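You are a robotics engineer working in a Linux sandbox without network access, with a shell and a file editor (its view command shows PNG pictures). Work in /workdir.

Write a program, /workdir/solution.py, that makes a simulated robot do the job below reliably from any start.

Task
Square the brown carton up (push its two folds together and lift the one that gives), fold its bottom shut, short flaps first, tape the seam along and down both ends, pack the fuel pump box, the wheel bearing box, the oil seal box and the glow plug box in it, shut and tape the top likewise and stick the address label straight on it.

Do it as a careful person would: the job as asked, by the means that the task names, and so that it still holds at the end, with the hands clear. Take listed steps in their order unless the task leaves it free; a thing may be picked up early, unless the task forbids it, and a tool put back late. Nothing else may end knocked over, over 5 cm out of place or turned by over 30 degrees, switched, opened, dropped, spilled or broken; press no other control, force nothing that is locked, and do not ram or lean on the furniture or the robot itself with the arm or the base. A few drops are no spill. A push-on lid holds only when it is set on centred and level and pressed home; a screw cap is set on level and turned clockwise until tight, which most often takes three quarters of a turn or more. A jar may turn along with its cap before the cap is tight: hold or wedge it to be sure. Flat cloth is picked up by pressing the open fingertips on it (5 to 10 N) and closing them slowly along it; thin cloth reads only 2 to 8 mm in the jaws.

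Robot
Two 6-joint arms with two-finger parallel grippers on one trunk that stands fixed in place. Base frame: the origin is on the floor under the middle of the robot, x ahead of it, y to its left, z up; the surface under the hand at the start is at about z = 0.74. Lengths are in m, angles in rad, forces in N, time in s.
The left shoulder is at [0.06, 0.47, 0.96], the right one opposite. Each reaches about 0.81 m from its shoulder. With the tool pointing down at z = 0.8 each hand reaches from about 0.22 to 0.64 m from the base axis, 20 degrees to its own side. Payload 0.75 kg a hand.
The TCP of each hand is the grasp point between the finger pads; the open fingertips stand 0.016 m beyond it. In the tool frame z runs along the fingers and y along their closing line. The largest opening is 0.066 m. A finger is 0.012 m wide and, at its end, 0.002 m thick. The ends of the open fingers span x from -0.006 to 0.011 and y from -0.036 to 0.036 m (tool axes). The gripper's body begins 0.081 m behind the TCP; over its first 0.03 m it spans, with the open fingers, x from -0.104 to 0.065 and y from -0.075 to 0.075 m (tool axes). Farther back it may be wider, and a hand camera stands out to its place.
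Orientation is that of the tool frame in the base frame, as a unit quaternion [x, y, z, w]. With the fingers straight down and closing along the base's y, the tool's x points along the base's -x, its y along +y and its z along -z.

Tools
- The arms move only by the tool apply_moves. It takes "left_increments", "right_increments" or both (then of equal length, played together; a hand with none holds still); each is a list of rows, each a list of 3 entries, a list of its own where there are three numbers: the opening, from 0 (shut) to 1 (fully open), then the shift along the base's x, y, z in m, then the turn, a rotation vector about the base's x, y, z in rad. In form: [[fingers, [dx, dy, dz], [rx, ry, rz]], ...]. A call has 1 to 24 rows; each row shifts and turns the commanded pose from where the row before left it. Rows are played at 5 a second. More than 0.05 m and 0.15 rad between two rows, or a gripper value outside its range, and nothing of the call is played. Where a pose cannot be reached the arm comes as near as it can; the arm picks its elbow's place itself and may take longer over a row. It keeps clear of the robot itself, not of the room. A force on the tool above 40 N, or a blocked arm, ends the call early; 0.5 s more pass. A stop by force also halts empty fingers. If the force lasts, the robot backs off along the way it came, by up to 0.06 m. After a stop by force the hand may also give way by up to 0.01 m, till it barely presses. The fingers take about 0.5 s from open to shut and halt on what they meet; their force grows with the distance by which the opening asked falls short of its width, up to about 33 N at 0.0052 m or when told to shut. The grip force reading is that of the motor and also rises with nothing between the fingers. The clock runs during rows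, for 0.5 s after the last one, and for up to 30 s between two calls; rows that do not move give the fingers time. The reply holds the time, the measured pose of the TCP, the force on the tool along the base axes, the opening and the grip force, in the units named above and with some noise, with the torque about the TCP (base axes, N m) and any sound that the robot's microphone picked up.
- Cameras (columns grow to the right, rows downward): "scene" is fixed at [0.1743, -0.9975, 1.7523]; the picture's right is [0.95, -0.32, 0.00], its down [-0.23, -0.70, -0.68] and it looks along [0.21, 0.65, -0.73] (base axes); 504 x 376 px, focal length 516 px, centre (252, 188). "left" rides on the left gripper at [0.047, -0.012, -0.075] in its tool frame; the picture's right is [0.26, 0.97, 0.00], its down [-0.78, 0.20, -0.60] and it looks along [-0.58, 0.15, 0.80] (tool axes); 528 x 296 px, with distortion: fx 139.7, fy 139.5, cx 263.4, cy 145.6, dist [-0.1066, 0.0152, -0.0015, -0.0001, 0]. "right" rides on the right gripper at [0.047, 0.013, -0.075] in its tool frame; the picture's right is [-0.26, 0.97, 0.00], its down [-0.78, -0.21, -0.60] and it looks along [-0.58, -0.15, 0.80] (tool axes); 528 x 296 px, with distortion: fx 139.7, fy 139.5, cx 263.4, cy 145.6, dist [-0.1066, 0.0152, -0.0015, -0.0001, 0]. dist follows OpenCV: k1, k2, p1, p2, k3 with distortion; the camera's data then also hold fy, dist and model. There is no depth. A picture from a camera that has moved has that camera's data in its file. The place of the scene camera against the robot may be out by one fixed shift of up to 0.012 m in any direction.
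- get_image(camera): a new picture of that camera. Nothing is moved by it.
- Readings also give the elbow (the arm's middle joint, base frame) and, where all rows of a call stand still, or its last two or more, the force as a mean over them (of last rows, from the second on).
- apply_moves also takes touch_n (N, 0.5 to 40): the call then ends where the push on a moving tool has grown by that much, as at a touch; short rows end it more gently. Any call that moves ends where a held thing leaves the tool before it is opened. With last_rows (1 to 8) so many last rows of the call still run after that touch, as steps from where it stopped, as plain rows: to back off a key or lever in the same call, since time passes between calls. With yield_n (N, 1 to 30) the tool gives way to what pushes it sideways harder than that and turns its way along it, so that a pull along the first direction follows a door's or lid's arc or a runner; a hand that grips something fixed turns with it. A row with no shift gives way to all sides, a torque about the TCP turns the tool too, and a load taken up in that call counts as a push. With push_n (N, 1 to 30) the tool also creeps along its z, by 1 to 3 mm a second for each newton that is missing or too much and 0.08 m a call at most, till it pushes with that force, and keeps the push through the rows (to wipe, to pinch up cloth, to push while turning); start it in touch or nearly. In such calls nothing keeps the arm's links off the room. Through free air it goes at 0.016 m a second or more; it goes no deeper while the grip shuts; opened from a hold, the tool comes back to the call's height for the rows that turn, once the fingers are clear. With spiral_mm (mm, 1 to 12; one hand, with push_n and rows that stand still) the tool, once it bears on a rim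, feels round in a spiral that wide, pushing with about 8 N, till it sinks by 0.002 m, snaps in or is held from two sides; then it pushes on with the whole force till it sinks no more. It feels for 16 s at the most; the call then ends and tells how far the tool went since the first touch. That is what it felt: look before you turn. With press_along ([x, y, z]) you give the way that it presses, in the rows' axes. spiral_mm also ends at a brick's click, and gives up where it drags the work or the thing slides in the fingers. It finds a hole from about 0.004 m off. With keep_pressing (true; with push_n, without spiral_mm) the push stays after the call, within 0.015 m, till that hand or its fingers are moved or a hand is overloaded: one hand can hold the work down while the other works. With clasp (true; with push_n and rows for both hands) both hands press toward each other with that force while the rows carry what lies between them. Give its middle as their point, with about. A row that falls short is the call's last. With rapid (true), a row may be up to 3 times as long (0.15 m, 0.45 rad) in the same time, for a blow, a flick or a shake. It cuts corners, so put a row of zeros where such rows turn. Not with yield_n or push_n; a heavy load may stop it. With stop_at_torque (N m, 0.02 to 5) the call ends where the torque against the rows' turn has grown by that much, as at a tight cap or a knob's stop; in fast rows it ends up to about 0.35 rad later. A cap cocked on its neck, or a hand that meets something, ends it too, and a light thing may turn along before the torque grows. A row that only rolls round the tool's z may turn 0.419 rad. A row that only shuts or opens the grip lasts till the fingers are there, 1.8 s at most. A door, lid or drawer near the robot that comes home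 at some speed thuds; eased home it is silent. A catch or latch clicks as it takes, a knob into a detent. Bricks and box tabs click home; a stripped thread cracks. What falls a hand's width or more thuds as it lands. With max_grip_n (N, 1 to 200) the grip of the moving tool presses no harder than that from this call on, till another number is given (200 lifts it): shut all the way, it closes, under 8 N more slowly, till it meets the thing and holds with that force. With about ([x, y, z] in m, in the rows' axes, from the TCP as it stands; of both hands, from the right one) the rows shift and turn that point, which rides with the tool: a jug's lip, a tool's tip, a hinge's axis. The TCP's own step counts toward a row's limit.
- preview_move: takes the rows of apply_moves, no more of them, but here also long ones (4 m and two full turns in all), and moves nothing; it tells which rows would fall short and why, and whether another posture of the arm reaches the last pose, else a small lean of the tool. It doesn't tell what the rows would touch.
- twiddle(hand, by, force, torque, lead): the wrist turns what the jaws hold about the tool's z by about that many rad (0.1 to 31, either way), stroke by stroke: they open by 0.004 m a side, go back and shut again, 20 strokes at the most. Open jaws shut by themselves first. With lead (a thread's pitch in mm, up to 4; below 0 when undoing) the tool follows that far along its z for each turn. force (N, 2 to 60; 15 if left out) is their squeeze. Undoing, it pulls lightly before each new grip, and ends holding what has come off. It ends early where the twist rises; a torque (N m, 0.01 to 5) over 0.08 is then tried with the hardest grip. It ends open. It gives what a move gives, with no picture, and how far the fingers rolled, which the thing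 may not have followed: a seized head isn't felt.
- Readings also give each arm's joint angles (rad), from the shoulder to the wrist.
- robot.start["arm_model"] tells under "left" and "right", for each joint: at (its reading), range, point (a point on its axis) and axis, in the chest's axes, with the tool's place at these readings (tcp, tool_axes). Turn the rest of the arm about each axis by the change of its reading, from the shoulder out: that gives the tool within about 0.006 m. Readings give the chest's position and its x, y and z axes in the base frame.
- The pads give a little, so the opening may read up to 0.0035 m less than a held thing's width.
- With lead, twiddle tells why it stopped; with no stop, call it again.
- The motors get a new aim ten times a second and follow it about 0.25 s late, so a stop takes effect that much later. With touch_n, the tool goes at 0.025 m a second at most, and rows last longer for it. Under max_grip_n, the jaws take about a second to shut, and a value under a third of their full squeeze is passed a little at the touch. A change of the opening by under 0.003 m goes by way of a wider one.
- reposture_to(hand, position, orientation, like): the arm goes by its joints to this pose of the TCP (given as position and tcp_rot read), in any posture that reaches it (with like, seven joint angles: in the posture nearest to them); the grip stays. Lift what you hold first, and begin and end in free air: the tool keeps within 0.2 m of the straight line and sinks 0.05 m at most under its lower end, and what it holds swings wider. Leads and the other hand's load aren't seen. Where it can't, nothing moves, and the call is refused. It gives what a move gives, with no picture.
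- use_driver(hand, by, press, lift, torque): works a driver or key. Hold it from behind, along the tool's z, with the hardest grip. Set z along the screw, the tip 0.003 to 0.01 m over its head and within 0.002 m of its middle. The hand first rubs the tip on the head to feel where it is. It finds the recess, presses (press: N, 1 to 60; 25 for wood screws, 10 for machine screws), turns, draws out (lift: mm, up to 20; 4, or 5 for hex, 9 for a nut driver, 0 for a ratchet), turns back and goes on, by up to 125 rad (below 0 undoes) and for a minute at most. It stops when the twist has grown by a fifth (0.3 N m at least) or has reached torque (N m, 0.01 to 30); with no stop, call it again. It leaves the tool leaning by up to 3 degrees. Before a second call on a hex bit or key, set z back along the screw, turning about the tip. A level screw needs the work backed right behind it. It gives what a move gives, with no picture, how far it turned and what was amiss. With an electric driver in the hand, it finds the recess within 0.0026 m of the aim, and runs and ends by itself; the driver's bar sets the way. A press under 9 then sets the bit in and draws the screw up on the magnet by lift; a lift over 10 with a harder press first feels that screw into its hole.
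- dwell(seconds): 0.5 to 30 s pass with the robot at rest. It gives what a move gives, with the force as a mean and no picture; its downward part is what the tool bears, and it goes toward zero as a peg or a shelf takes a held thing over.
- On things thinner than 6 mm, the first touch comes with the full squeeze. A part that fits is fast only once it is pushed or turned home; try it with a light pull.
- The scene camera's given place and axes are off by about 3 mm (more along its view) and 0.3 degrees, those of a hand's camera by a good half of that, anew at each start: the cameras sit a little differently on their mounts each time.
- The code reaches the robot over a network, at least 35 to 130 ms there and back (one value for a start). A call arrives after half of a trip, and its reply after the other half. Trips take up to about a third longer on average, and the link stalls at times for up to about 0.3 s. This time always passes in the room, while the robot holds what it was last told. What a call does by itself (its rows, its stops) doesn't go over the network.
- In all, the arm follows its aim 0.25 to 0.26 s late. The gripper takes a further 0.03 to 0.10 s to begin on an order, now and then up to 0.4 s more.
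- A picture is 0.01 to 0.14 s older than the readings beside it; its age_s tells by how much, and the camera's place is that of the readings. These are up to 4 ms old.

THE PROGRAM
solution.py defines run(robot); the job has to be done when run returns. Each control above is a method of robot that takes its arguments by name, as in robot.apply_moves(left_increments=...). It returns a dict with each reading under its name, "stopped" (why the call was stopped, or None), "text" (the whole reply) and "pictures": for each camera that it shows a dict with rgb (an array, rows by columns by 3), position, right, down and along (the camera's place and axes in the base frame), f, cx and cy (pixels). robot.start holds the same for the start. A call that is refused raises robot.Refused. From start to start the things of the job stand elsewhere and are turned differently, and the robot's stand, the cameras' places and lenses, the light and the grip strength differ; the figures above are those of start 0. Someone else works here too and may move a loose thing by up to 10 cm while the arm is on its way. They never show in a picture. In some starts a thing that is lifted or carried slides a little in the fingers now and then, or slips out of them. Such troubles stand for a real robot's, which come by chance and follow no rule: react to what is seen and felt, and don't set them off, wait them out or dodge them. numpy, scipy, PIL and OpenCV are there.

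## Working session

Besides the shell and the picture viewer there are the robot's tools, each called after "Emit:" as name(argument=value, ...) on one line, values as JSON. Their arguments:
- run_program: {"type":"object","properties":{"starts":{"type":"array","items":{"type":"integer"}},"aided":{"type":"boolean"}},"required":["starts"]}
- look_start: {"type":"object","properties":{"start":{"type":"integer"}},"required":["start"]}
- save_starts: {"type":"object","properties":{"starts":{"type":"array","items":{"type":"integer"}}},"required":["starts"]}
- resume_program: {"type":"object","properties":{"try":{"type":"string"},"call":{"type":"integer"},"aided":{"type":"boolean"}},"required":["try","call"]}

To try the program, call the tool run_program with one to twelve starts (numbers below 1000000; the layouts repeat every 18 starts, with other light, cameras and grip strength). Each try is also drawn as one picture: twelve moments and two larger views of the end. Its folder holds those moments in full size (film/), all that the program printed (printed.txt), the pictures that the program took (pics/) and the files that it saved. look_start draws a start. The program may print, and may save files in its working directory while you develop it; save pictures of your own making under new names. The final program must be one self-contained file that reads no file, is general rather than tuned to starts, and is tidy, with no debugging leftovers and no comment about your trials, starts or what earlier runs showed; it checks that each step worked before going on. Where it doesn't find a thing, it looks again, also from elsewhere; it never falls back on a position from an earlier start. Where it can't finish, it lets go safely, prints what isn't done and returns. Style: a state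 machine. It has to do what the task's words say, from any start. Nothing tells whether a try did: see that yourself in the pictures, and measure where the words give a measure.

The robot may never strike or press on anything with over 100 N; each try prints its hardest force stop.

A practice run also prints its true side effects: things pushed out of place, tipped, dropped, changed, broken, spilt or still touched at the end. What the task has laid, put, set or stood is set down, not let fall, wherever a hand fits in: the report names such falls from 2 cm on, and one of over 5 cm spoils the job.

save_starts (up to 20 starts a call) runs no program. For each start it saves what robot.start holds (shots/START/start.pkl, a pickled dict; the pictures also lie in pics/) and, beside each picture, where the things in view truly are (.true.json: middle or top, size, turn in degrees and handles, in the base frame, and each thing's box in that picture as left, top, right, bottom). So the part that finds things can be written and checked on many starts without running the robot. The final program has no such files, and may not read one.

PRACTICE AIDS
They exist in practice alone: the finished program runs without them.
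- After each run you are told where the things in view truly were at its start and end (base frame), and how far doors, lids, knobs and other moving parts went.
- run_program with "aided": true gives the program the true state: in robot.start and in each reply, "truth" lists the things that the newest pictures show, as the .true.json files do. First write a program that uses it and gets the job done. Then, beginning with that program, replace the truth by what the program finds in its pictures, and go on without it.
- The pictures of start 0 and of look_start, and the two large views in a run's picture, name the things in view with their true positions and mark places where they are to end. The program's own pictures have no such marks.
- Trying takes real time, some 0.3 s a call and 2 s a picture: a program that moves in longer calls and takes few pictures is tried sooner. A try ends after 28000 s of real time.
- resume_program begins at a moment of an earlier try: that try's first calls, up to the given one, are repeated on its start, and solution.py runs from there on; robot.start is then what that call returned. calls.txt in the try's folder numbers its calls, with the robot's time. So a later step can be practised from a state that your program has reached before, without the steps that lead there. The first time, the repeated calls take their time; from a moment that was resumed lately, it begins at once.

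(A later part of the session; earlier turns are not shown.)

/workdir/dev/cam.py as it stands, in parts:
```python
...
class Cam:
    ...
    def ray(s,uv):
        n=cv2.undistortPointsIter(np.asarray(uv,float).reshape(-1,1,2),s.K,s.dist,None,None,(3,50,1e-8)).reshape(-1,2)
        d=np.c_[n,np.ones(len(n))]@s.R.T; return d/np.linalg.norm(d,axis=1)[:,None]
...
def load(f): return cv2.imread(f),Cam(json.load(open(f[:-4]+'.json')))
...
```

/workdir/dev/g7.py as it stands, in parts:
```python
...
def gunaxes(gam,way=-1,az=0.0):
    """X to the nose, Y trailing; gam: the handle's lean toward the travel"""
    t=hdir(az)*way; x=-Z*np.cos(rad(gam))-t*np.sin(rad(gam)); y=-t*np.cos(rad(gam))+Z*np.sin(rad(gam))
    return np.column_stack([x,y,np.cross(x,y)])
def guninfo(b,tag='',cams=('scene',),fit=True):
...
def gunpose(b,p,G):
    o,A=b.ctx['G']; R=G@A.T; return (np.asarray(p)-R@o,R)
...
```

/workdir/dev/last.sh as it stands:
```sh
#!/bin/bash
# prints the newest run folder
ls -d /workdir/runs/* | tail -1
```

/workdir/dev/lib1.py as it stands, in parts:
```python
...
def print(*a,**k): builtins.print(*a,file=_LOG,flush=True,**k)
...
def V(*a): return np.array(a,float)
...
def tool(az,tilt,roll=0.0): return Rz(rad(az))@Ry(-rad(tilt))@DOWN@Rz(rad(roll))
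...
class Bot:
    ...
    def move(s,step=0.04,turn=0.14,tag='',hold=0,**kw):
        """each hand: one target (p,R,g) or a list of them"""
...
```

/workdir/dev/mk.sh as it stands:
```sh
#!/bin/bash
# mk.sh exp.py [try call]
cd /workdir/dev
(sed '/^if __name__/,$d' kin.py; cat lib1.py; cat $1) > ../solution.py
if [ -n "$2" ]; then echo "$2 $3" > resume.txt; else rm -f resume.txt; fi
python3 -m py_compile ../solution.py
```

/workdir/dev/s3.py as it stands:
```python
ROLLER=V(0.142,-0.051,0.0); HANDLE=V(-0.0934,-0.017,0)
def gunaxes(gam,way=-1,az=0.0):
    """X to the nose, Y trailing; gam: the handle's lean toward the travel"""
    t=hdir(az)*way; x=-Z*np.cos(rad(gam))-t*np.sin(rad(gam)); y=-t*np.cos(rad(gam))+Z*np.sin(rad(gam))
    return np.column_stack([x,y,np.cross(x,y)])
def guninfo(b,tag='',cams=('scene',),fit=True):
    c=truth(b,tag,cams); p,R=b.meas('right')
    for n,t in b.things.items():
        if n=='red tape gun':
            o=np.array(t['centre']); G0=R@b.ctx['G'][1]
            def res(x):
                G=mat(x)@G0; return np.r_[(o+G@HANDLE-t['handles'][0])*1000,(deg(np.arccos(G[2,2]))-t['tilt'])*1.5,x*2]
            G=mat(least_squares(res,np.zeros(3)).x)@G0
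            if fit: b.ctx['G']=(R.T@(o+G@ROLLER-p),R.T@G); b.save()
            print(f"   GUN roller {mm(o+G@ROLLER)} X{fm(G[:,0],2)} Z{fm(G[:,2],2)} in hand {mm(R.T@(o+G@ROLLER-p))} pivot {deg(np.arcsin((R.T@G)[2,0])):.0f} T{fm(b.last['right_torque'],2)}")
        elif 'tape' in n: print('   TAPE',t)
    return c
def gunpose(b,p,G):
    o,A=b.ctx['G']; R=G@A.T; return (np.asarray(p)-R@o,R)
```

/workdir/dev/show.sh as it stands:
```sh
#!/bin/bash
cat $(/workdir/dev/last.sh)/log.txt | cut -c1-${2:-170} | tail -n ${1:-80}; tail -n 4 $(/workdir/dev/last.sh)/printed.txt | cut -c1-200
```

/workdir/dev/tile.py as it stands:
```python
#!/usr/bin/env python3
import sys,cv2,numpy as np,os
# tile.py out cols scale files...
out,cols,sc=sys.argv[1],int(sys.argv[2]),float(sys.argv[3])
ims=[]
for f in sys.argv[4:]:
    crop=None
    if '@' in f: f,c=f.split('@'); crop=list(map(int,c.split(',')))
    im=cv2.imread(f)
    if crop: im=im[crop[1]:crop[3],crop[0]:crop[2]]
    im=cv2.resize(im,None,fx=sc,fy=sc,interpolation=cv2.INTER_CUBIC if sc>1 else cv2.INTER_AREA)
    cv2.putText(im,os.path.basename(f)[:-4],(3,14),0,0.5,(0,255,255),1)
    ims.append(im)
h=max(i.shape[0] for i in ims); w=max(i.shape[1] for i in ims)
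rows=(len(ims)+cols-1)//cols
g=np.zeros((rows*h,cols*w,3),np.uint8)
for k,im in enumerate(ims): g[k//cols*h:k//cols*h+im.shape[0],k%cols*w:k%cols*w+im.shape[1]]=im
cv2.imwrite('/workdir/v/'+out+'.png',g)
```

View /workdir/start0/pics/000_scene.png

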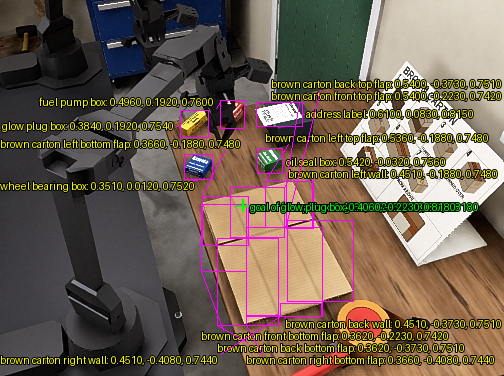

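View /workdir/v/card.png

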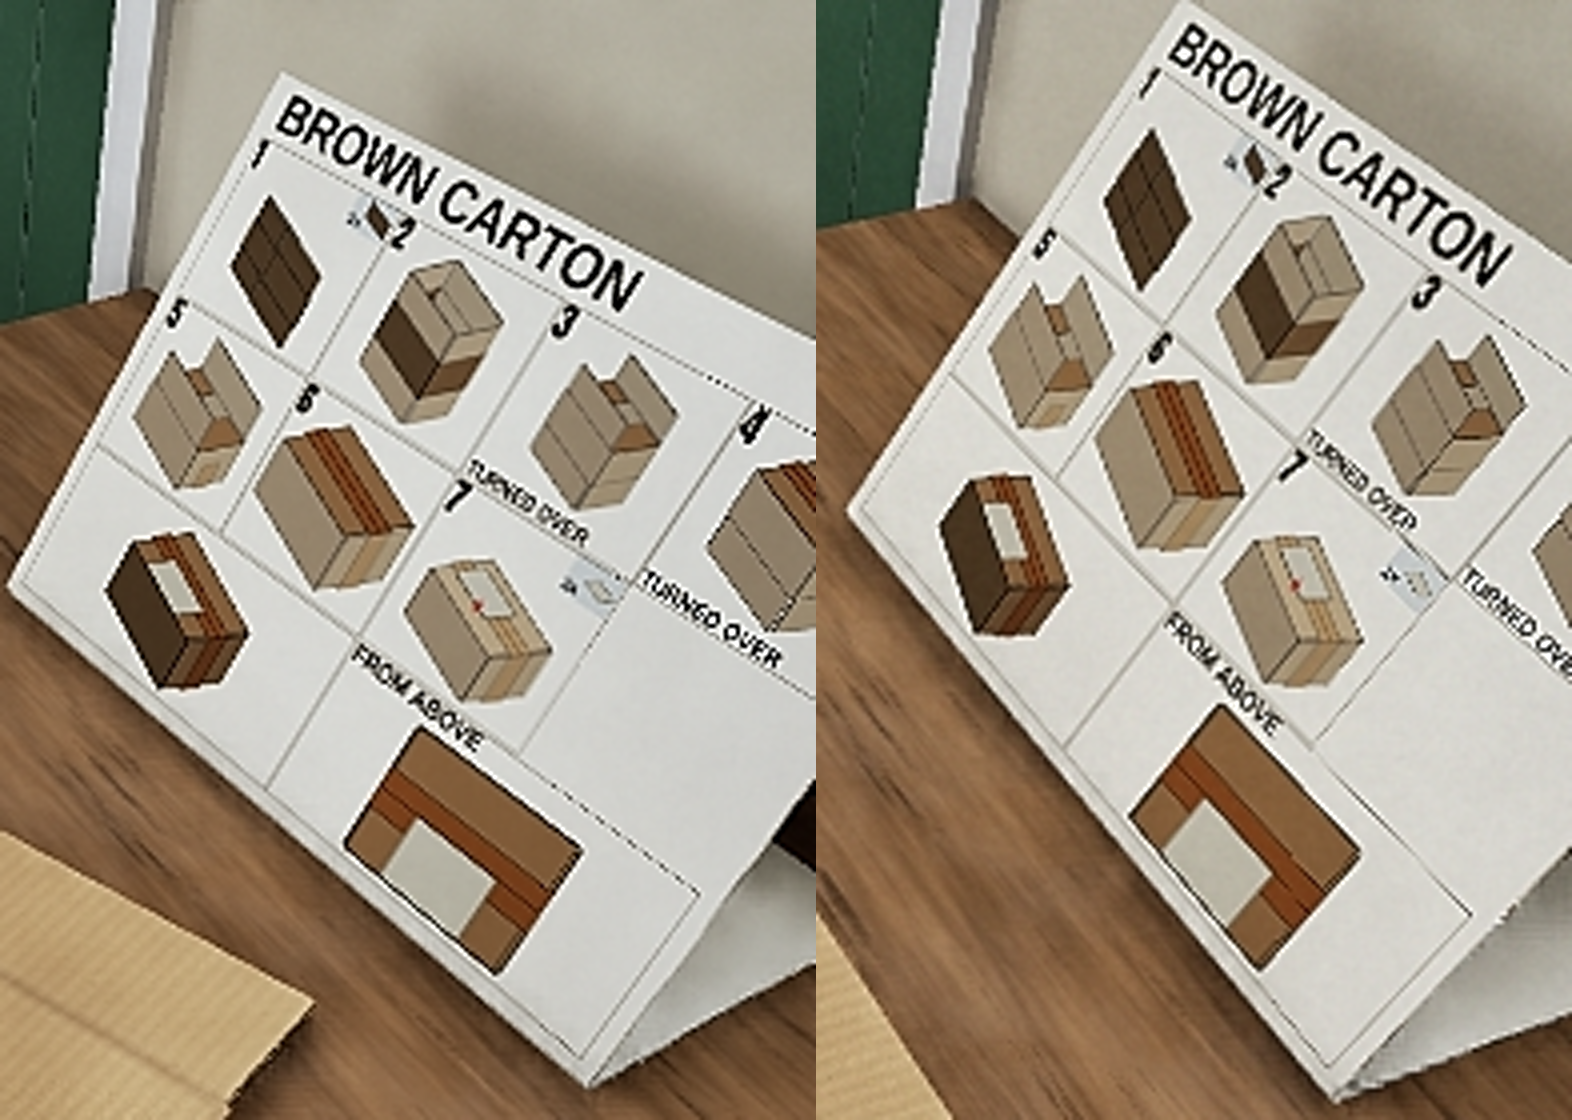

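View /workdir/v/gun.png

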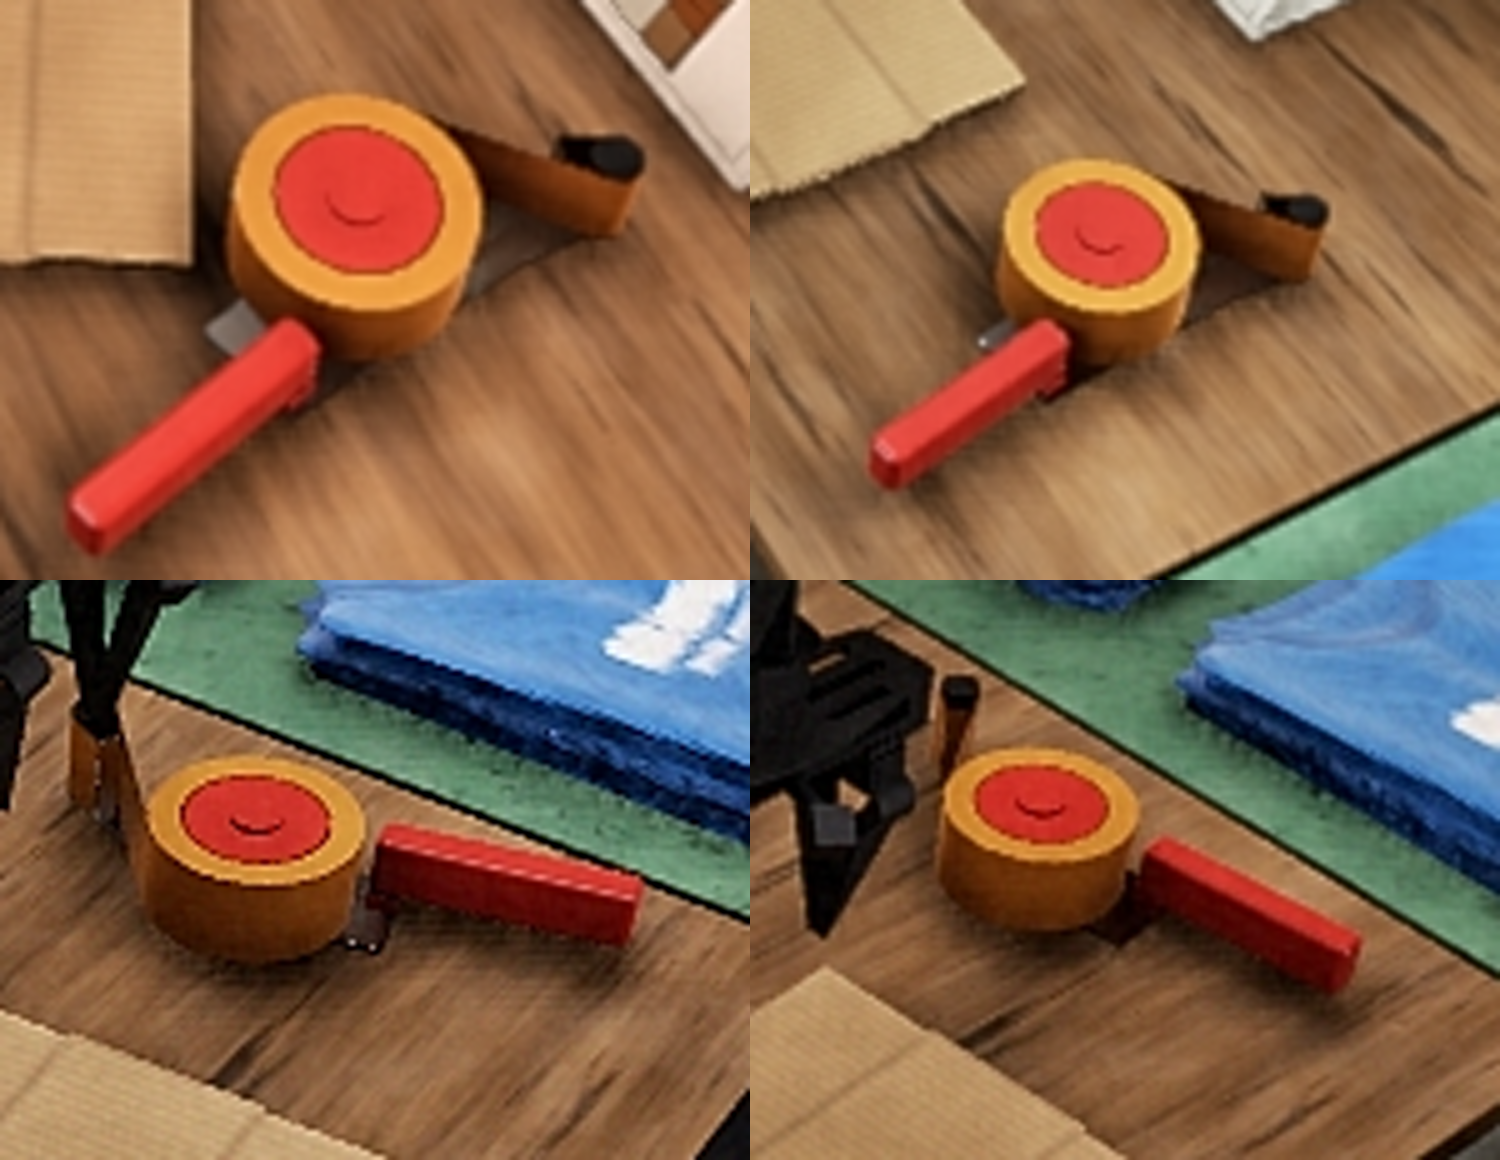

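```bash
cd /workdir/dev; cat s3.py > g7.py; cat >> g7.py <<'E'
def run(robot):
    b=Bot(robot); y=-0.141
    def to(x,z,gam,**k): b.move(right=gunpose(b,V(x,y,z),gunaxes(gam)),**k)
    guninfo(b,'start',('left',))
    for g in (20,10,0,-10,-20,-30):
        to(0.330,0.928,g,turn=0.05); guninfo(b,str(g),('left',),fit=False)
    to(0.31,0.96,-30,step=0.01); guninfo(b,'up',('left',),fit=False)
    to(0.30,1.0,-30,step=0.01); guninfo(b,'up',('left','scene'),fit=False)
E
./mk.sh g7.py 044_start1 243; rm -f ../v/a.png
```

```text
(no output)
```

Emit:
resume_program(try="044_start1", call=243, aided=true)

```text
start 1: the program ran to its end; ended at 355 s after 18 calls; force stops 0; side effects: sp gun is still touched; picture: runs/045_start1/film.png
truly, at the start (base frame, m): brown carton middle [0.425, -0.127, 0.742], turned -90.0 degrees; fuel pump box middle [0.378, 0.225, 0.76], turned -78.0 degrees; brown carton inside top [0.38, -0.127, 0.818], turned -90.0 degrees; wheel bearing box middle [0.574, 0.017, 0.752], turned 171.0 degrees; oil seal box middle [0.428, 0.103, 0.756], turned -112.0 degrees; glow plug box middle [0.301, 0.192, 0.754], turned -104.0 degrees; address label middle [0.56, 0.133, 0.815], turned -90.0 degrees; brown carton back wall middle [0.425, -0.277, 0.751], turned to 178.0 degrees (shut 90.0, open 0.0); brown carton back top flap middle [0.514, -0.277, 0.751], turned to 0.0 degrees (shut 90.0, open 0.0); brown carton back bottom flap middle [0.336, -0.277, 0.751], turned to 0.0 degrees (shut 90.0, open 0.0); brown carton front top flap middle [0.514, -0.127, 0.742], turned to 0.0 degrees (shut 90.0, open 0.0); brown carton left wall middle [0.425, -0.092, 0.748], turned to 2.0 degrees (shut 90.0, open 0.0); brown carton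 left top flap middle [0.51, -0.092, 0.748], turned to 0.0 degrees (shut 90.0, open 0.0); brown carton front bottom flap middle [0.336, -0.127, 0.742], turned to 0.0 degrees (shut 90.0, open 0.0); brown carton left bottom flap middle [0.34, -0.092, 0.748], turned to 0.0 degrees (shut 90.0, open 0.0); red tape gun middle [0.464, -0.543, 0.769], turned 10.0 degrees
truly, at the end (base frame, m): brown carton middle [0.342, -0.052, 0.866], turned -179.0 degrees; fuel pump box middle [0.378, 0.225, 0.76], turned -78.0 degrees; wheel bearing box middle [0.574, 0.02, 0.752], turned 173.0 degrees; oil seal box middle [0.428, 0.103, 0.756], turned -112.0 degrees; glow plug box middle [0.301, 0.192, 0.754], turned -104.0 degrees; address label middle [0.56, 0.133, 0.815], turned -90.0 degrees; red tape gun middle [0.418, -0.145, 1.068], turned -176.0 degrees; brown carton front bottom flap middle [0.342, -0.09, 0.917], turned to 90.3 degrees (shut 90.0, open 0.0); brown carton left bottom flap middle [0.415, -0.127, 0.913], turned to 90.0 degrees (shut 90.0, open 0.0); brown carton back bottom flap middle [0.34, -0.168, 0.917], turned to 90.3 degrees (shut 90.0, open 0.0); brown carton right wall middle [0.229, -0.131, 0.866], turned to 88.9 degrees (shut 90.0, open 0.0); brown carton front top flap middle [0.342, -0.053, 0.778], turned to 0.8 degrees (shut 90.0, open 0.0); brown carton left wall middle [0.453, -0.128, 0.866], turned to 88.9 degrees (shut 90.0, open 0.0); brown carton right top flap middle [0.23, -0.13, 0.782], turned to 0.7 degrees (shut 90.0, open 0.0); brown carton left top flap middle [0.454, -0.128, 0.782], turned to -0.9 degrees (shut 90.0, open 0.0); label feeder middle [0.586, 0.133, 0.777], turned -90.0 degrees
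truly, parts that move: brown carton back wall turns from 90 (shut) to 0 (open) degrees: 178 at the start, 178 to 178 on the way, 178 at the end; brown carton back top flap turns from 90 (shut) to 0 (open) degrees: 0 at the start, 0 to 0 on the way, 0 at the end; brown carton back bottom flap turns from 90 (shut) to 0 (open) degrees: 0 at the start, 0 to 90.3 on the way, 90.3 at the end; brown carton front top flap turns from 90 (shut) to 0 (open) degrees: 0 at the start, -6.2 to 0.8 on the way, 0.8 at the end; brown carton left wall turns from 90 (shut) to 0 (open) degrees: 2 at the start, 2 to 88.9 on the way, 88.9 at the end; brown carton left top flap turns from 90 (shut) to 0 (open) degrees: 0 at the start, -0.9 to 0 on the way, -0.9 at the end; brown carton front bottom flap turns from 90 (shut) to 0 (open) degrees: 0 at the start, 0 to 90.3 on the way, 90.3 at the end; brown carton left bottom flap turns from 90 (shut) to 0 (open) degrees: 0 at the start, 0 to 90 on the way, 90 at the end
```

```bash
cd /workdir/dev; ./show.sh; d=$(./last.sh); python3 tile.py a 3 1.6 $(ls $d/pics/*left.png | sed 's/$/@130,0,430,200/')
```

```text
   TRUTH start #244 o(341,-130,866) u(-1.00,-0.02,-0.00) az-179 w(-0.00,-0.00,1.00) th=88.9 bb=90 bt=9 fb=90 lb=90 lt=-1 rb=90 [6 1]
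   GUN roller (335,-142,930) X(0.55,-0.00,-0.83) Z(0.00,-1.00,0.00) in hand (-150,-17,126) pivot 40 T(-0.06,-0.54,0.05)
 #245 r (294,-142,1124) e(-1,-1,3) r(0,-1,0) F(0,0,5) w22.0 
   TRUTH 20 #246 o(341,-130,866) u(-1.00,-0.02,-0.00) az-179 w(-0.00,-0.00,1.00) th=88.9 bb=90 bt=9 fb=90 lb=90 lt=-1 rb=90 [6 1]
   GUN roller (332,-142,930) X(0.36,0.00,-0.93) Z(0.00,-1.00,-0.00) in hand (-152,-17,125) pivot 40 T(0.06,-0.39,-0.03)
 #247 r (330,-142,1128) e(0,-1,4) r(1,-1,-0) F(0,-1,6) w21.6 
   TRUTH 10 #248 o(341,-130,866) u(-1.00,-0.01,-0.00) az-179 w(-0.00,-0.00,1.00) th=88.9 bb=90 bt=9 fb=90 lb=90 lt=-1 rb=90 [6 1]
   GUN roller (333,-142,930) X(0.19,0.00,-0.98) Z(-0.00,-1.00,-0.00) in hand (-153,-18,125) pivot 40 T(-0.03,-0.21,0.00)
      NOTE heard: rip
 #249 r (362,-142,1124) e(-1,-1,1) r(1,0,-0) F(-1,-2,7) w21.6 
   TRUTH 0 #250 o(341,-130,866) u(-1.00,-0.01,-0.00) az-179 w(-0.00,-0.00,1.00) th=88.9 bb=90 bt=9 fb=90 lb=90 lt=-1 rb=90 [6 0]
   GUN roller (319,-137,930) X(-0.05,0.00,-1.00) Z(-0.08,-1.00,0.00) in hand (-150,-26,128) pivot 40 T(-0.01,0.23,-0.03)
 #251 r (394,-141,1110) e(-3,0,-3) r(0,1,-0) F(-1,-0,3) w21.6 
   TRUTH -10 #252 o(341,-130,866) u(-1.00,-0.01,-0.00) az-179 w(-0.00,0.00,1.00) th=88.9 bb=90 bt=9 fb=90 lb=90 lt=-1 rb=90 [6 0]
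   GUN roller (311,-137,930) X(-0.26,0.00,-0.97) Z(-0.07,-1.00,0.02) in hand (-149,-30,128) pivot 40 T(0.12,0.51,-0.04)
 #253 r (423,-140,1093) e(-4,1,-6) r(-1,1,-0) F(-2,-2,1) w21.6 
   TRUTH -20 #254 o(341,-130,866) u(-1.00,-0.01,-0.00) az-179 w(-0.00,0.00,1.00) th=88.9 bb=90 bt=9 fb=90 lb=90 lt=-1 rb=90 [6 0]
   GUN roller (311,-144,930) X(-0.42,-0.03,-0.91) Z(-0.01,-1.00,0.03) in hand (-152,-29,124) pivot 39 T(0.02,0.62,0.04)
 #255 r (452,-140,1070) e(-4,1,-9) r(-1,2,-0) F(-4,-1,-0) w21.6 
   TRUTH -30 #256 o(341,-129,866) u(-1.00,-0.01,-0.00) az-179 w(-0.00,0.00,1.00) th=88.9 bb=90 bt=9 fb=90 ft=1 lb=90 lt=-1 rb=90 [6 1]
   GUN roller (311,-144,930) X(-0.58,-0.03,-0.81) Z(-0.00,-1.00,0.03) in hand (-152,-29,124) pivot 39 T(0.11,0.58,-0.08)
 #257 r (443,-142,1086) e(7,-2,-25) r(-2,2,0) F(5,2,-4) w21.6 
   TRUTH up #258 o(341,-129,867) u(-1.00,-0.01,-0.00) az-179 w(-0.00,0.00,1.00) th=88.9 bb=90 bt=9 fb=90 ft=1 lb=90 lt=-1 rb=90 [6 1]
   GUN roller (303,-147,945) X(-0.58,-0.04,-0.82) Z(-0.01,-1.00,0.05) in hand (-151,-27,126) pivot 40 T(0.04,-0.14,0.00)
 #259 r (434,-143,1122) e(8,-2,-30) r(-2,3,-0) F(1,-1,-7) w21.6 
   TRUTH up #261 o(341,-129,867) u(-1.00,-0.01,-0.00) az-179 w(-0.00,0.00,1.00) th=88.9 bb=90 bt=9 fb=90 ft=1 lb=90 lt=-1 rb=90 [8 1]
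   GUN roller (294,-151,983) X(-0.58,-0.05,-0.81) Z(0.01,-1.00,0.05) in hand (-152,-27,124) pivot 39 T(0.02,-0.20,-0.04)
```

View /workdir/v/a.png

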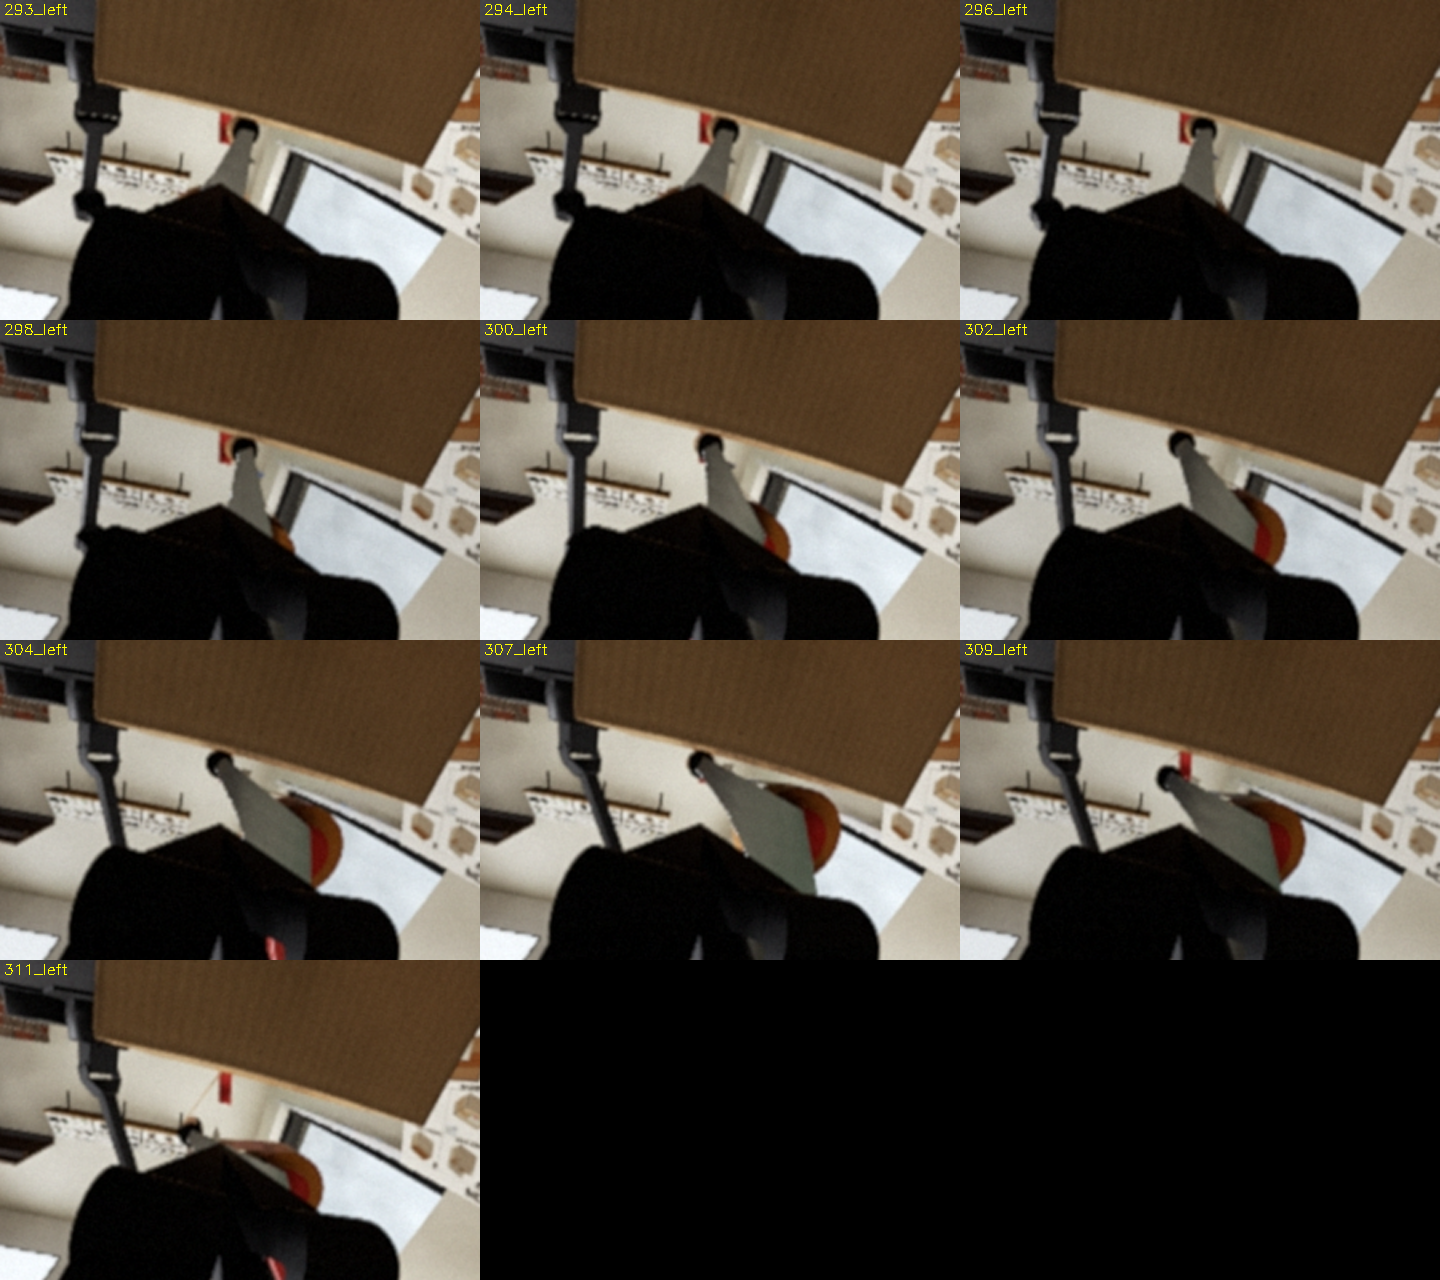

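```bash
cd /workdir/dev; d=$(./last.sh); python3 tile.py a 3 5 $(ls $d/pics/{296,298,300,302,307,311}*left.png | sed 's/$/@235,55,335,135/'); cat cam.py; cat $d/pics/302_left.json | head -c 900
```

```text
import numpy as np, cv2, json
class Cam:
    def __init__(s,d):
        s.p=np.array(d['position'],float); s.R=np.column_stack([d['right'],d['down'],d['along']]).astype(float)
        s.K=np.array([[d['f'],0,d['cx']],[0,d.get('fy',d['f']),d['cy']],[0,0,1.]]); s.dist=np.array(d.get('dist',[0]*5),float)
    def proj(s,P):
        P=np.asarray(P,float); c=(P.reshape(-1,3)-s.p)@s.R
        z=np.maximum(c[:,2],1e-4); x=c[:,0]/z; y=c[:,1]/z; r2=x*x+y*y; k1,k2,p1,p2,k3=s.dist
        g=1+k1*r2+k2*r2*r2
        u=x*g+2*p1*x*y+p2*(r2+2*x*x); v=y*g+p1*(r2+2*y*y)+2*p2*x*y
        o=np.stack([u*s.K[0,0]+s.K[0,2],v*s.K[1,1]+s.K[1,2]],1); o[c[:,2]<1e-3]=-1e4
        return o.reshape(P.shape[:-1]+(2,))
    def ray(s,uv):
        n=cv2.undistortPointsIter(np.asarray(uv,float).reshape(-1,1,2),s.K,s.dist,None,None,(3,50,1e-8)).reshape(-1,2)
        d=np.c_[n,np.ones(len(n))]@s.R.T; return d/np.linalg.norm(d,axis=1)[:,None]
    def onz(s,uv,z):
        d=s.ray(uv); return s.p+d*((z-s.p[2])/d[:,2])[:,None]
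def load(f): return cv2.imread(f),Cam(json.load(open(f[:-4]+'.json')))
def topview(im,cam,z,x0,x1,y0,y1,res,grid=0.1):
    xs=np.arange(x1,x0,-res); ys=np.arange(y1,y0,-res)
    X,Y=np.meshgrid(xs,ys,indexing='ij'); uv=cam.proj(np.dstack([X,Y,np.full_like(X,z)])).astype(np.float32)
    o=cv2.remap(im,uv[...,0],uv[...,1],cv2.INTER_CUBIC)
    if grid:
        for x in np.arange(np.ceil(x0/grid)*grid,x1,grid):
            r=int(round((x1-x)/res)); o[r:r+1,::3]=(255,255,0); cv2.putText(o,f'{x:.2f}',(2,r-2),0,0.4,(0,255,255),1)
        for y in np.arange(np.ceil(y0/grid)*grid,y1,grid):
            c=int(round((y1-y)/res)); o[::3,c:c+1]=(255,255,0); cv2.putText(o,f'{y:.2f}',(c+2,12),0,0.4,(0,255,255),1)
    return o
{"position": [0.3099, 0.0983, 0.9277], "right": [0.9576, 0.1089, -0.2665], "down": [0.1746, 0.5163, 0.8384], "along": [0.229, -0.8494, 0.4754], "f": 139.7, "cx": 263.4, "cy": 145.6, "fy": 139.5, "dist": [-0.1066, 0.0152, -0.0015, -0.0001, 0], "model": "radial", "age_s": 0.023}
```

View /workdir/v/a.png

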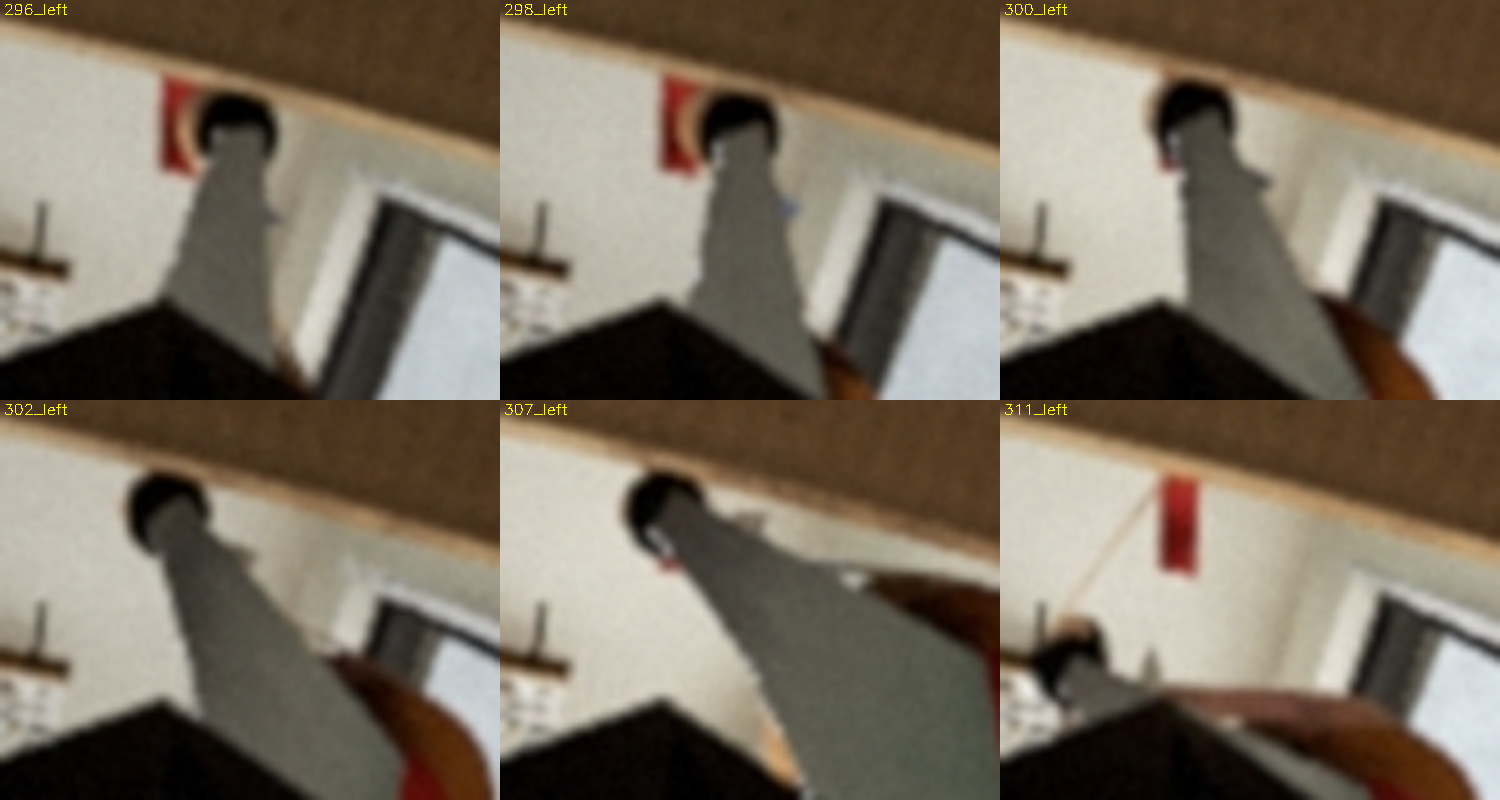

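```bash
cd /workdir/dev; cat s3.py > g7.py; cat >> g7.py <<'E'
def run(robot):
    b=Bot(robot); y=-0.141
    def to(x,z,gam,**k): b.move(right=gunpose(b,V(x,y,z),gunaxes(gam)),**k)
    b.move(left=(V(0.24,0.03,0.95),tool(-90,88,180-180)),step=0.02,turn=0.1)
    guninfo(b,'start',('left',))
    for x,z in ((0.25,0.928),(0.225,0.928),(0.205,0.925),(0.20,0.905),(0.20,0.885),(0.21,0.87),(0.22,0.865)):
        to(x,z,30,step=0.006); guninfo(b,str(x),('left',),fit=False)
    to(0.19,0.87,30,step=0.01); guninfo(b,'off',('left','scene'),fit=False)
E
./mk.sh g7.py 044_start1 243; rm -f ../v/a.png
```

```text
(no output)
```

Emit:
resume_program(try="044_start1", call=243, aided=true)

```text
start 1: the program crashed; ended at 352 s after 9 calls; force stops 0; side effects: sp gun is still touched; picture: runs/046_start1/film.png
truly, at the start (base frame, m): brown carton middle [0.425, -0.127, 0.742], turned -90.0 degrees; fuel pump box middle [0.378, 0.225, 0.76], turned -78.0 degrees; brown carton inside top [0.38, -0.127, 0.818], turned -90.0 degrees; wheel bearing box middle [0.574, 0.017, 0.752], turned 171.0 degrees; oil seal box middle [0.428, 0.103, 0.756], turned -112.0 degrees; glow plug box middle [0.301, 0.192, 0.754], turned -104.0 degrees; address label middle [0.56, 0.133, 0.815], turned -90.0 degrees; brown carton back wall middle [0.425, -0.277, 0.751], turned to 178.0 degrees (shut 90.0, open 0.0); brown carton back top flap middle [0.514, -0.277, 0.751], turned to 0.0 degrees (shut 90.0, open 0.0); brown carton back bottom flap middle [0.336, -0.277, 0.751], turned to 0.0 degrees (shut 90.0, open 0.0); brown carton front top flap middle [0.514, -0.127, 0.742], turned to 0.0 degrees (shut 90.0, open 0.0); brown carton left wall middle [0.425,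 -0.092, 0.748], turned to 2.0 degrees (shut 90.0, open 0.0); brown carton left top flap middle [0.51, -0.092, 0.748], turned to 0.0 degrees (shut 90.0, open 0.0); brown carton front bottom flap middle [0.336, -0.127, 0.742], turned to 0.0 degrees (shut 90.0, open 0.0); brown carton left bottom flap middle [0.34, -0.092, 0.748], turned to 0.0 degrees (shut 90.0, open 0.0); red tape gun middle [0.464, -0.543, 0.769], turned 10.0 degrees
truly, at the end (base frame, m): brown carton middle [0.302, -0.052, 0.887], turned -179.0 degrees; fuel pump box middle [0.378, 0.225, 0.76], turned -78.0 degrees; wheel bearing box middle [0.574, 0.02, 0.752], turned 173.0 degrees; oil seal box middle [0.428, 0.103, 0.756], turned -112.0 degrees; glow plug box middle [0.301, 0.192, 0.754], turned -104.0 degrees; address label middle [0.56, 0.133, 0.815], turned -90.0 degrees; red tape gun middle [0.177, -0.139, 1.072], turned 0.0 degrees; brown carton front bottom flap middle [0.288, -0.091, 0.936], turned to 90.2 degrees (shut 90.0, open 0.0); brown carton right bottom flap middle [0.218, -0.131, 0.911], turned to 90.0 degrees (shut 90.0, open 0.0); brown carton right wall middle [0.194, -0.131, 0.855], turned to 88.9 degrees (shut 90.0, open 0.0); brown carton front top flap middle [0.327, -0.053, 0.802], turned to 0.8 degrees (shut 90.0, open 0.0); brown carton back bottom flap middle [0.286, -0.168, 0.935], turned to 90.3 degrees (shut 90.0, open 0.0); brown carton left bottom flap middle [0.359, -0.128, 0.953], turned to 90.0 degrees (shut 90.0, open 0.0); brown carton right top flap middle [0.219, -0.131, 0.774], turned to 0.7 degrees (shut 90.0, open 0.0); brown carton left wall middle [0.409, -0.128, 0.919], turned to 88.9 degrees (shut 90.0, open 0.0); brown carton left top flap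 middle [0.433, -0.128, 0.838], turned to -0.9 degrees (shut 90.0, open 0.0)
truly, parts that move: brown carton back wall turns from 90 (shut) to 0 (open) degrees: 178 at the start, 178 to 178 on the way, 178 at the end; brown carton back top flap turns from 90 (shut) to 0 (open) degrees: 0 at the start, 0 to 0 on the way, 0 at the end; brown carton back bottom flap turns from 90 (shut) to 0 (open) degrees: 0 at the start, 0 to 90.3 on the way, 90.3 at the end; brown carton front top flap turns from 90 (shut) to 0 (open) degrees: 0 at the start, 0 to 0.8 on the way, 0.8 at the end; brown carton left wall turns from 90 (shut) to 0 (open) degrees: 2 at the start, 2 to 88.9 on the way, 88.9 at the end; brown carton left top flap turns from 90 (shut) to 0 (open) degrees: 0 at the start, -0.9 to 0 on the way, -0.9 at the end; brown carton front bottom flap turns from 90 (shut) to 0 (open) degrees: 0 at the start, 0 to 90.2 on the way, 90.2 at the end; brown carton left bottom flap turns from 90 (shut) to 0 (open) degrees: 0 at the start, 0 to 90 on the way, 90 at the end
Traceback (most recent call last):
  File "solution.py", line 232, in run
    to(x,z,30,step=0.006); guninfo(b,str(x),('left',),fit=False)
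    ~~^^^^^^^^^^^^^^^^^^^
  File "solution.py", line 228, in to
    def to(x,z,gam,**k): b.move(right=gunpose(b,V(x,y,z),gunaxes(gam)),**k)
                         ~~~~~~^^^^^^^^^^^^^^^^^^^^^^^^^^^^^^^^^^^^^^^^^^^^
  File "solution.py", line 133, in move
    if any('out of reach' in k for k in s.last): raise RuntimeError('short')
                                                 ^^^^^^^^^^^^^^^^^^^^^^^^^^^
RuntimeError: short
```

```bash
cd /workdir/dev; ./show.sh; d=$(./last.sh); python3 tile.py a 3 2.2 $(ls $d/pics/*left.png | sed 's/$/@170,0,390,150/')
```

```text
 #244 l (240,31,943) e(0,1,-7) r(1,0,0) F(1,-1,-0) w0.0 
   TRUTH start #245 o(341,-130,866) u(-1.00,-0.01,-0.00) az-179 w(-0.00,-0.00,1.00) th=88.9 bb=90 bt=9 fb=90 lb=90 lt=-1 rb=90 [8 1]
   GUN roller (333,-142,929) X(0.54,0.00,-0.84) Z(0.00,-1.00,0.00) in hand (-151,-19,126) pivot 40 T(-0.02,-0.59,0.06)
      NOTE heard: rip, rip
 #246 r (186,-140,1113) e(4,1,-1) r(-0,-1,-0) F(2,2,4) w21.6 
   TRUTH 0.25 #247 o(341,-130,866) u(-1.00,-0.01,-0.00) az-179 w(-0.00,-0.00,1.00) th=88.9 bb=90 bt=9 fb=90 lb=90 lt=-1 rb=90 [8 1]
   GUN roller (258,-140,930) X(0.52,-0.00,-0.85) Z(-0.00,-1.00,0.00) in hand (-148,-17,127) pivot 41 T(0.05,-0.43,0.05)
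 #248 r (159,-140,1112) e(2,1,-1) r(-0,-0,-0) F(1,1,3) w21.6 
   TRUTH 0.225 #249 o(322,-129,878) u(-0.99,-0.01,-0.14) az-179 w(-0.14,0.00,0.99) th=88.9 bb=90 bt=9 fb=90 ft=1 lb=90 lt=-1 rb=90 [8 1]
   GUN roller (228,-140,929) X(0.51,-0.00,-0.86) Z(-0.00,-1.00,0.00) in hand (-149,-17,127) pivot 41 T(0.00,-0.18,0.05)
   PATH  right -0.05 (1.48,-0.61,2.23,-0.42,0.61,3.10)
 #250 r (139,-139,1109) e(2,2,-2) r(-0,1,0) F(-1,2,3) w21.6 
   TRUTH 0.205 #251 o(303,-129,887) u(-0.96,-0.01,-0.28) az-179 w(-0.28,0.00,0.96) th=88.9 bb=90 bt=9 fb=90 ft=1 lb=90 lt=-1 rb=90 [8 1]
   GUN roller (200,-139,924) X(0.47,0.00,-0.88) Z(0.00,-1.00,0.00) in hand (-148,-23,125) pivot 40 T(0.06,0.09,0.07)
   PATH  right -0.15 (1.51,-0.60,2.30,-0.50,0.56,3.20)
      NOTE right hand out of reach, approached as far as the arm can: row 1 (row 1: joint 6 at its end (1 is at the shoulder); short by 0.005 m and 0.0 rad)
 #252 r (138,-140,1108) e(6,1,18) r(-0,1,0) F(-1,2,4) w21.6 
  File "solution.py", line 133, in move
    if any('out of reach' in k for k in s.last): raise RuntimeError('short')
                                                 ^^^^^^^^^^^^^^^^^^^^^^^^^^^
RuntimeError: short
```

View /workdir/v/a.png

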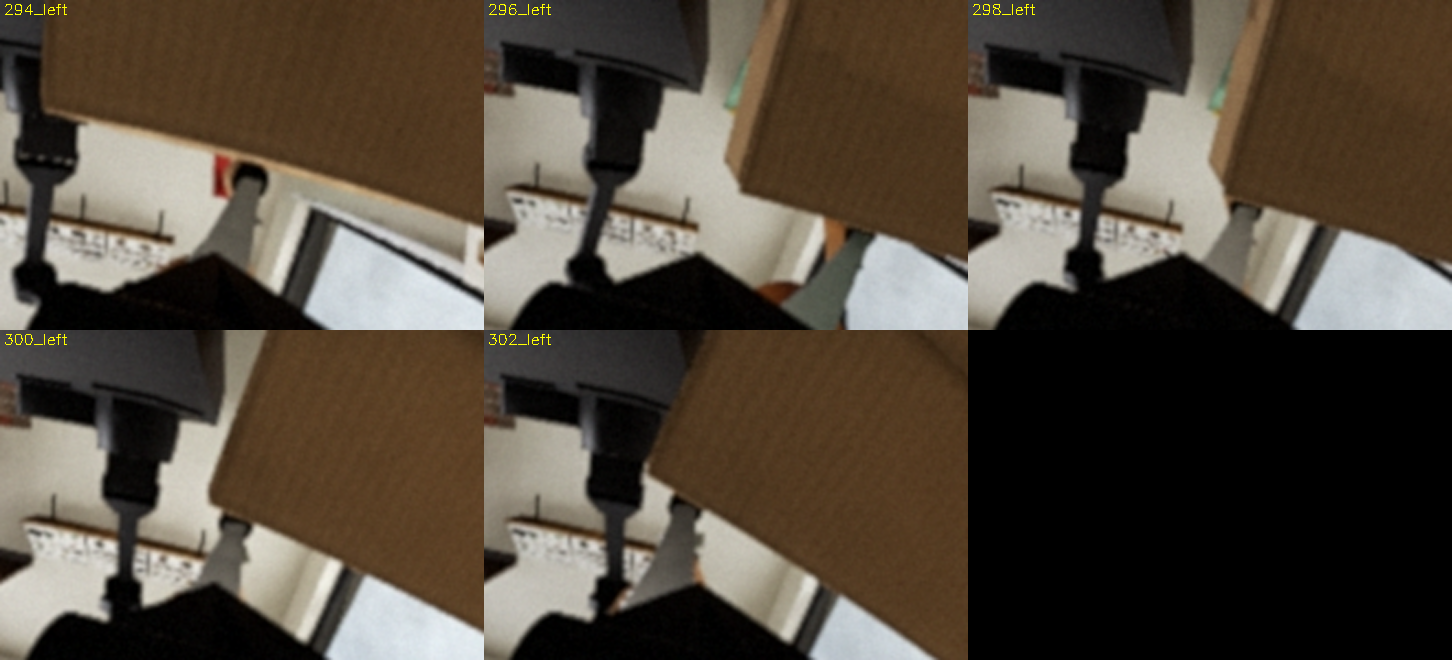

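```bash
cd /workdir/dev; cat > /tmp/b.py <<'E'
import sys; sys.path.insert(0,'/workdir/dev')
from cam import *
d='/workdir/runs/045_start1/pics/'
for n,(ox,oy),r,bl,Xg,yy in (('296',(0,0),(237,130),(280,218),(0.19,-0.98),-0.142),('298',(500,0),(738,130),(797,208),(-0.05,-1),-0.137),('300',(1000,0),(1195,117),(1272,182),(-0.26,-0.97),-0.137),('302',(0,400),(168,512),(258,553),(-0.42,-0.91),-0.144),('307',(500,400),(667,510),(768,515),(-0.58,-0.81),-0.144),('311',(1000,400),(1070,665),(1152,648),(-0.58,-0.81),-0.151)):
    im,c=load(d+n+'_left.png')
    P=[]
    for q in (r,bl):
        uv=[235+(q[0]-ox)/5-0.4,55+(q[1]-oy)/5-0.4]; ray=c.ray(uv)[0]; P.append(c.p+ray*(yy+0.025-c.p[1])/ray[1])
    v=P[1]-P[0]; Xa=np.array([Xg[0],0,Xg[1]]); Ya=np.cross([0,-1,0],Xa)
    print(n,P[0].round(3),(np.array([v@Xa,v@Ya])*1000).round(1),np.degrees(np.arctan2(v@Ya,v@Xa)).round())
E
python3 /tmp/b.py; cat layouts.py | head -30; python3 - <<'E'
import json,glob
for i in range(18):
    d={}
    for f in glob.glob(f'/workdir/shots/{i}/pics/*.true.json'):
        j=json.load(open(f)); 
        for t in (j if isinstance(j,list) else j['things']): d[t['name']]=t
    g=d.get('red tape gun'); c=d.get('brown carton')
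    print(i,g and (g['centre'],g.get('turn',g.get('yaw'))), c and (c['centre'],c.get('turn',c.get('yaw'))))
print(g)
E
```

```text
296 [ 0.364 -0.117  0.935] [-16.2  25.1] 123.0
298 [ 0.364 -0.112  0.935] [-17.4  24.1] 126.0
300 [ 0.351 -0.112  0.935] [-17.9  24. ] 127.0
302 [ 0.344 -0.119  0.936] [-15.8  25.3] 122.0
307 [ 0.344 -0.119  0.936] [-11.5  27.7] 113.0
311 [ 0.328 -0.126  0.99 ] [-4.7 26.6] 100.0
import sys,json,glob; sys.path.insert(0,'/workdir/dev')
from cam import *
P=[];res=0.003
x0,x1,y0,y1=0.15,0.8,-0.75,0.42
for k in range(18):
    f=glob.glob(f'shots/{k}/pics/*scene.png')[0]; im,c=load(f)
    o=topview(im,c,0.74,x0,x1,y0,y1,res,grid=0)
    px=lambda p:(int((y1-p[1])/res),int((x1-p[0])/res))
    th={}
    for g in glob.glob(f'shots/{k}/pics/*.true.json'):
        t=json.load(open(g)); t=t.get('things',t)
        for x in t: th[x['name']]=x
    for n,x in th.items():
        if 'size' in x and 'centre' in x and 'carton' not in n:
            a=np.radians(x['yaw']); u=np.array([np.cos(a),np.sin(a)]); v=np.array([-u[1],u[0]]); s=x['size']
            cv2.polylines(o,[np.array([px(np.array(x['centre'][:2])+u*i*s[0]/2+v*j*s[1]/2) for i,j in((1,1),(1,-1),(-1,-1),(-1,1))])],True,(255,255,0),1)
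    for y in(0,): cv2.line(o,px((x0,y)),px((x1,y)),(0,255,0),1)
    for x in(0.3,0.5): cv2.line(o,px((x,y0)),px((x,y1)),(0,255,0),1)
    cv2.putText(o,str(k),(3,16),0,0.6,(0,255,255),2); P.append(cv2.copyMakeBorder(o,1,1,1,1,0))
while len(P)%4: P.append(P[0]*0)
cv2.imwrite('v/out.png',np.vstack([np.hstack(P[i:i+4]) for i in range(0,len(P),4)]))
0 None None
1 ([0.464, -0.543, 0.769], 10.0) ([0.425, -0.127, 0.742], -90.0)
2 None None
3 None None
4 None ([0.475, -0.177, 0.742], -90.0)
5 None None
6 None None
7 None None
8 None None
9 None ([0.4, -0.149, 0.742], -85.0)
10 None None
11 None None
12 None None
13 None ([0.475, -0.127, 0.742], -90.0)
14 None ([0.349, -0.112, 0.742], -74.0)
15 None ([0.394, -0.104, 0.742], -85.0)
16 None ([0.475, -0.077, 0.742], -90.0)
17 None None
None
```

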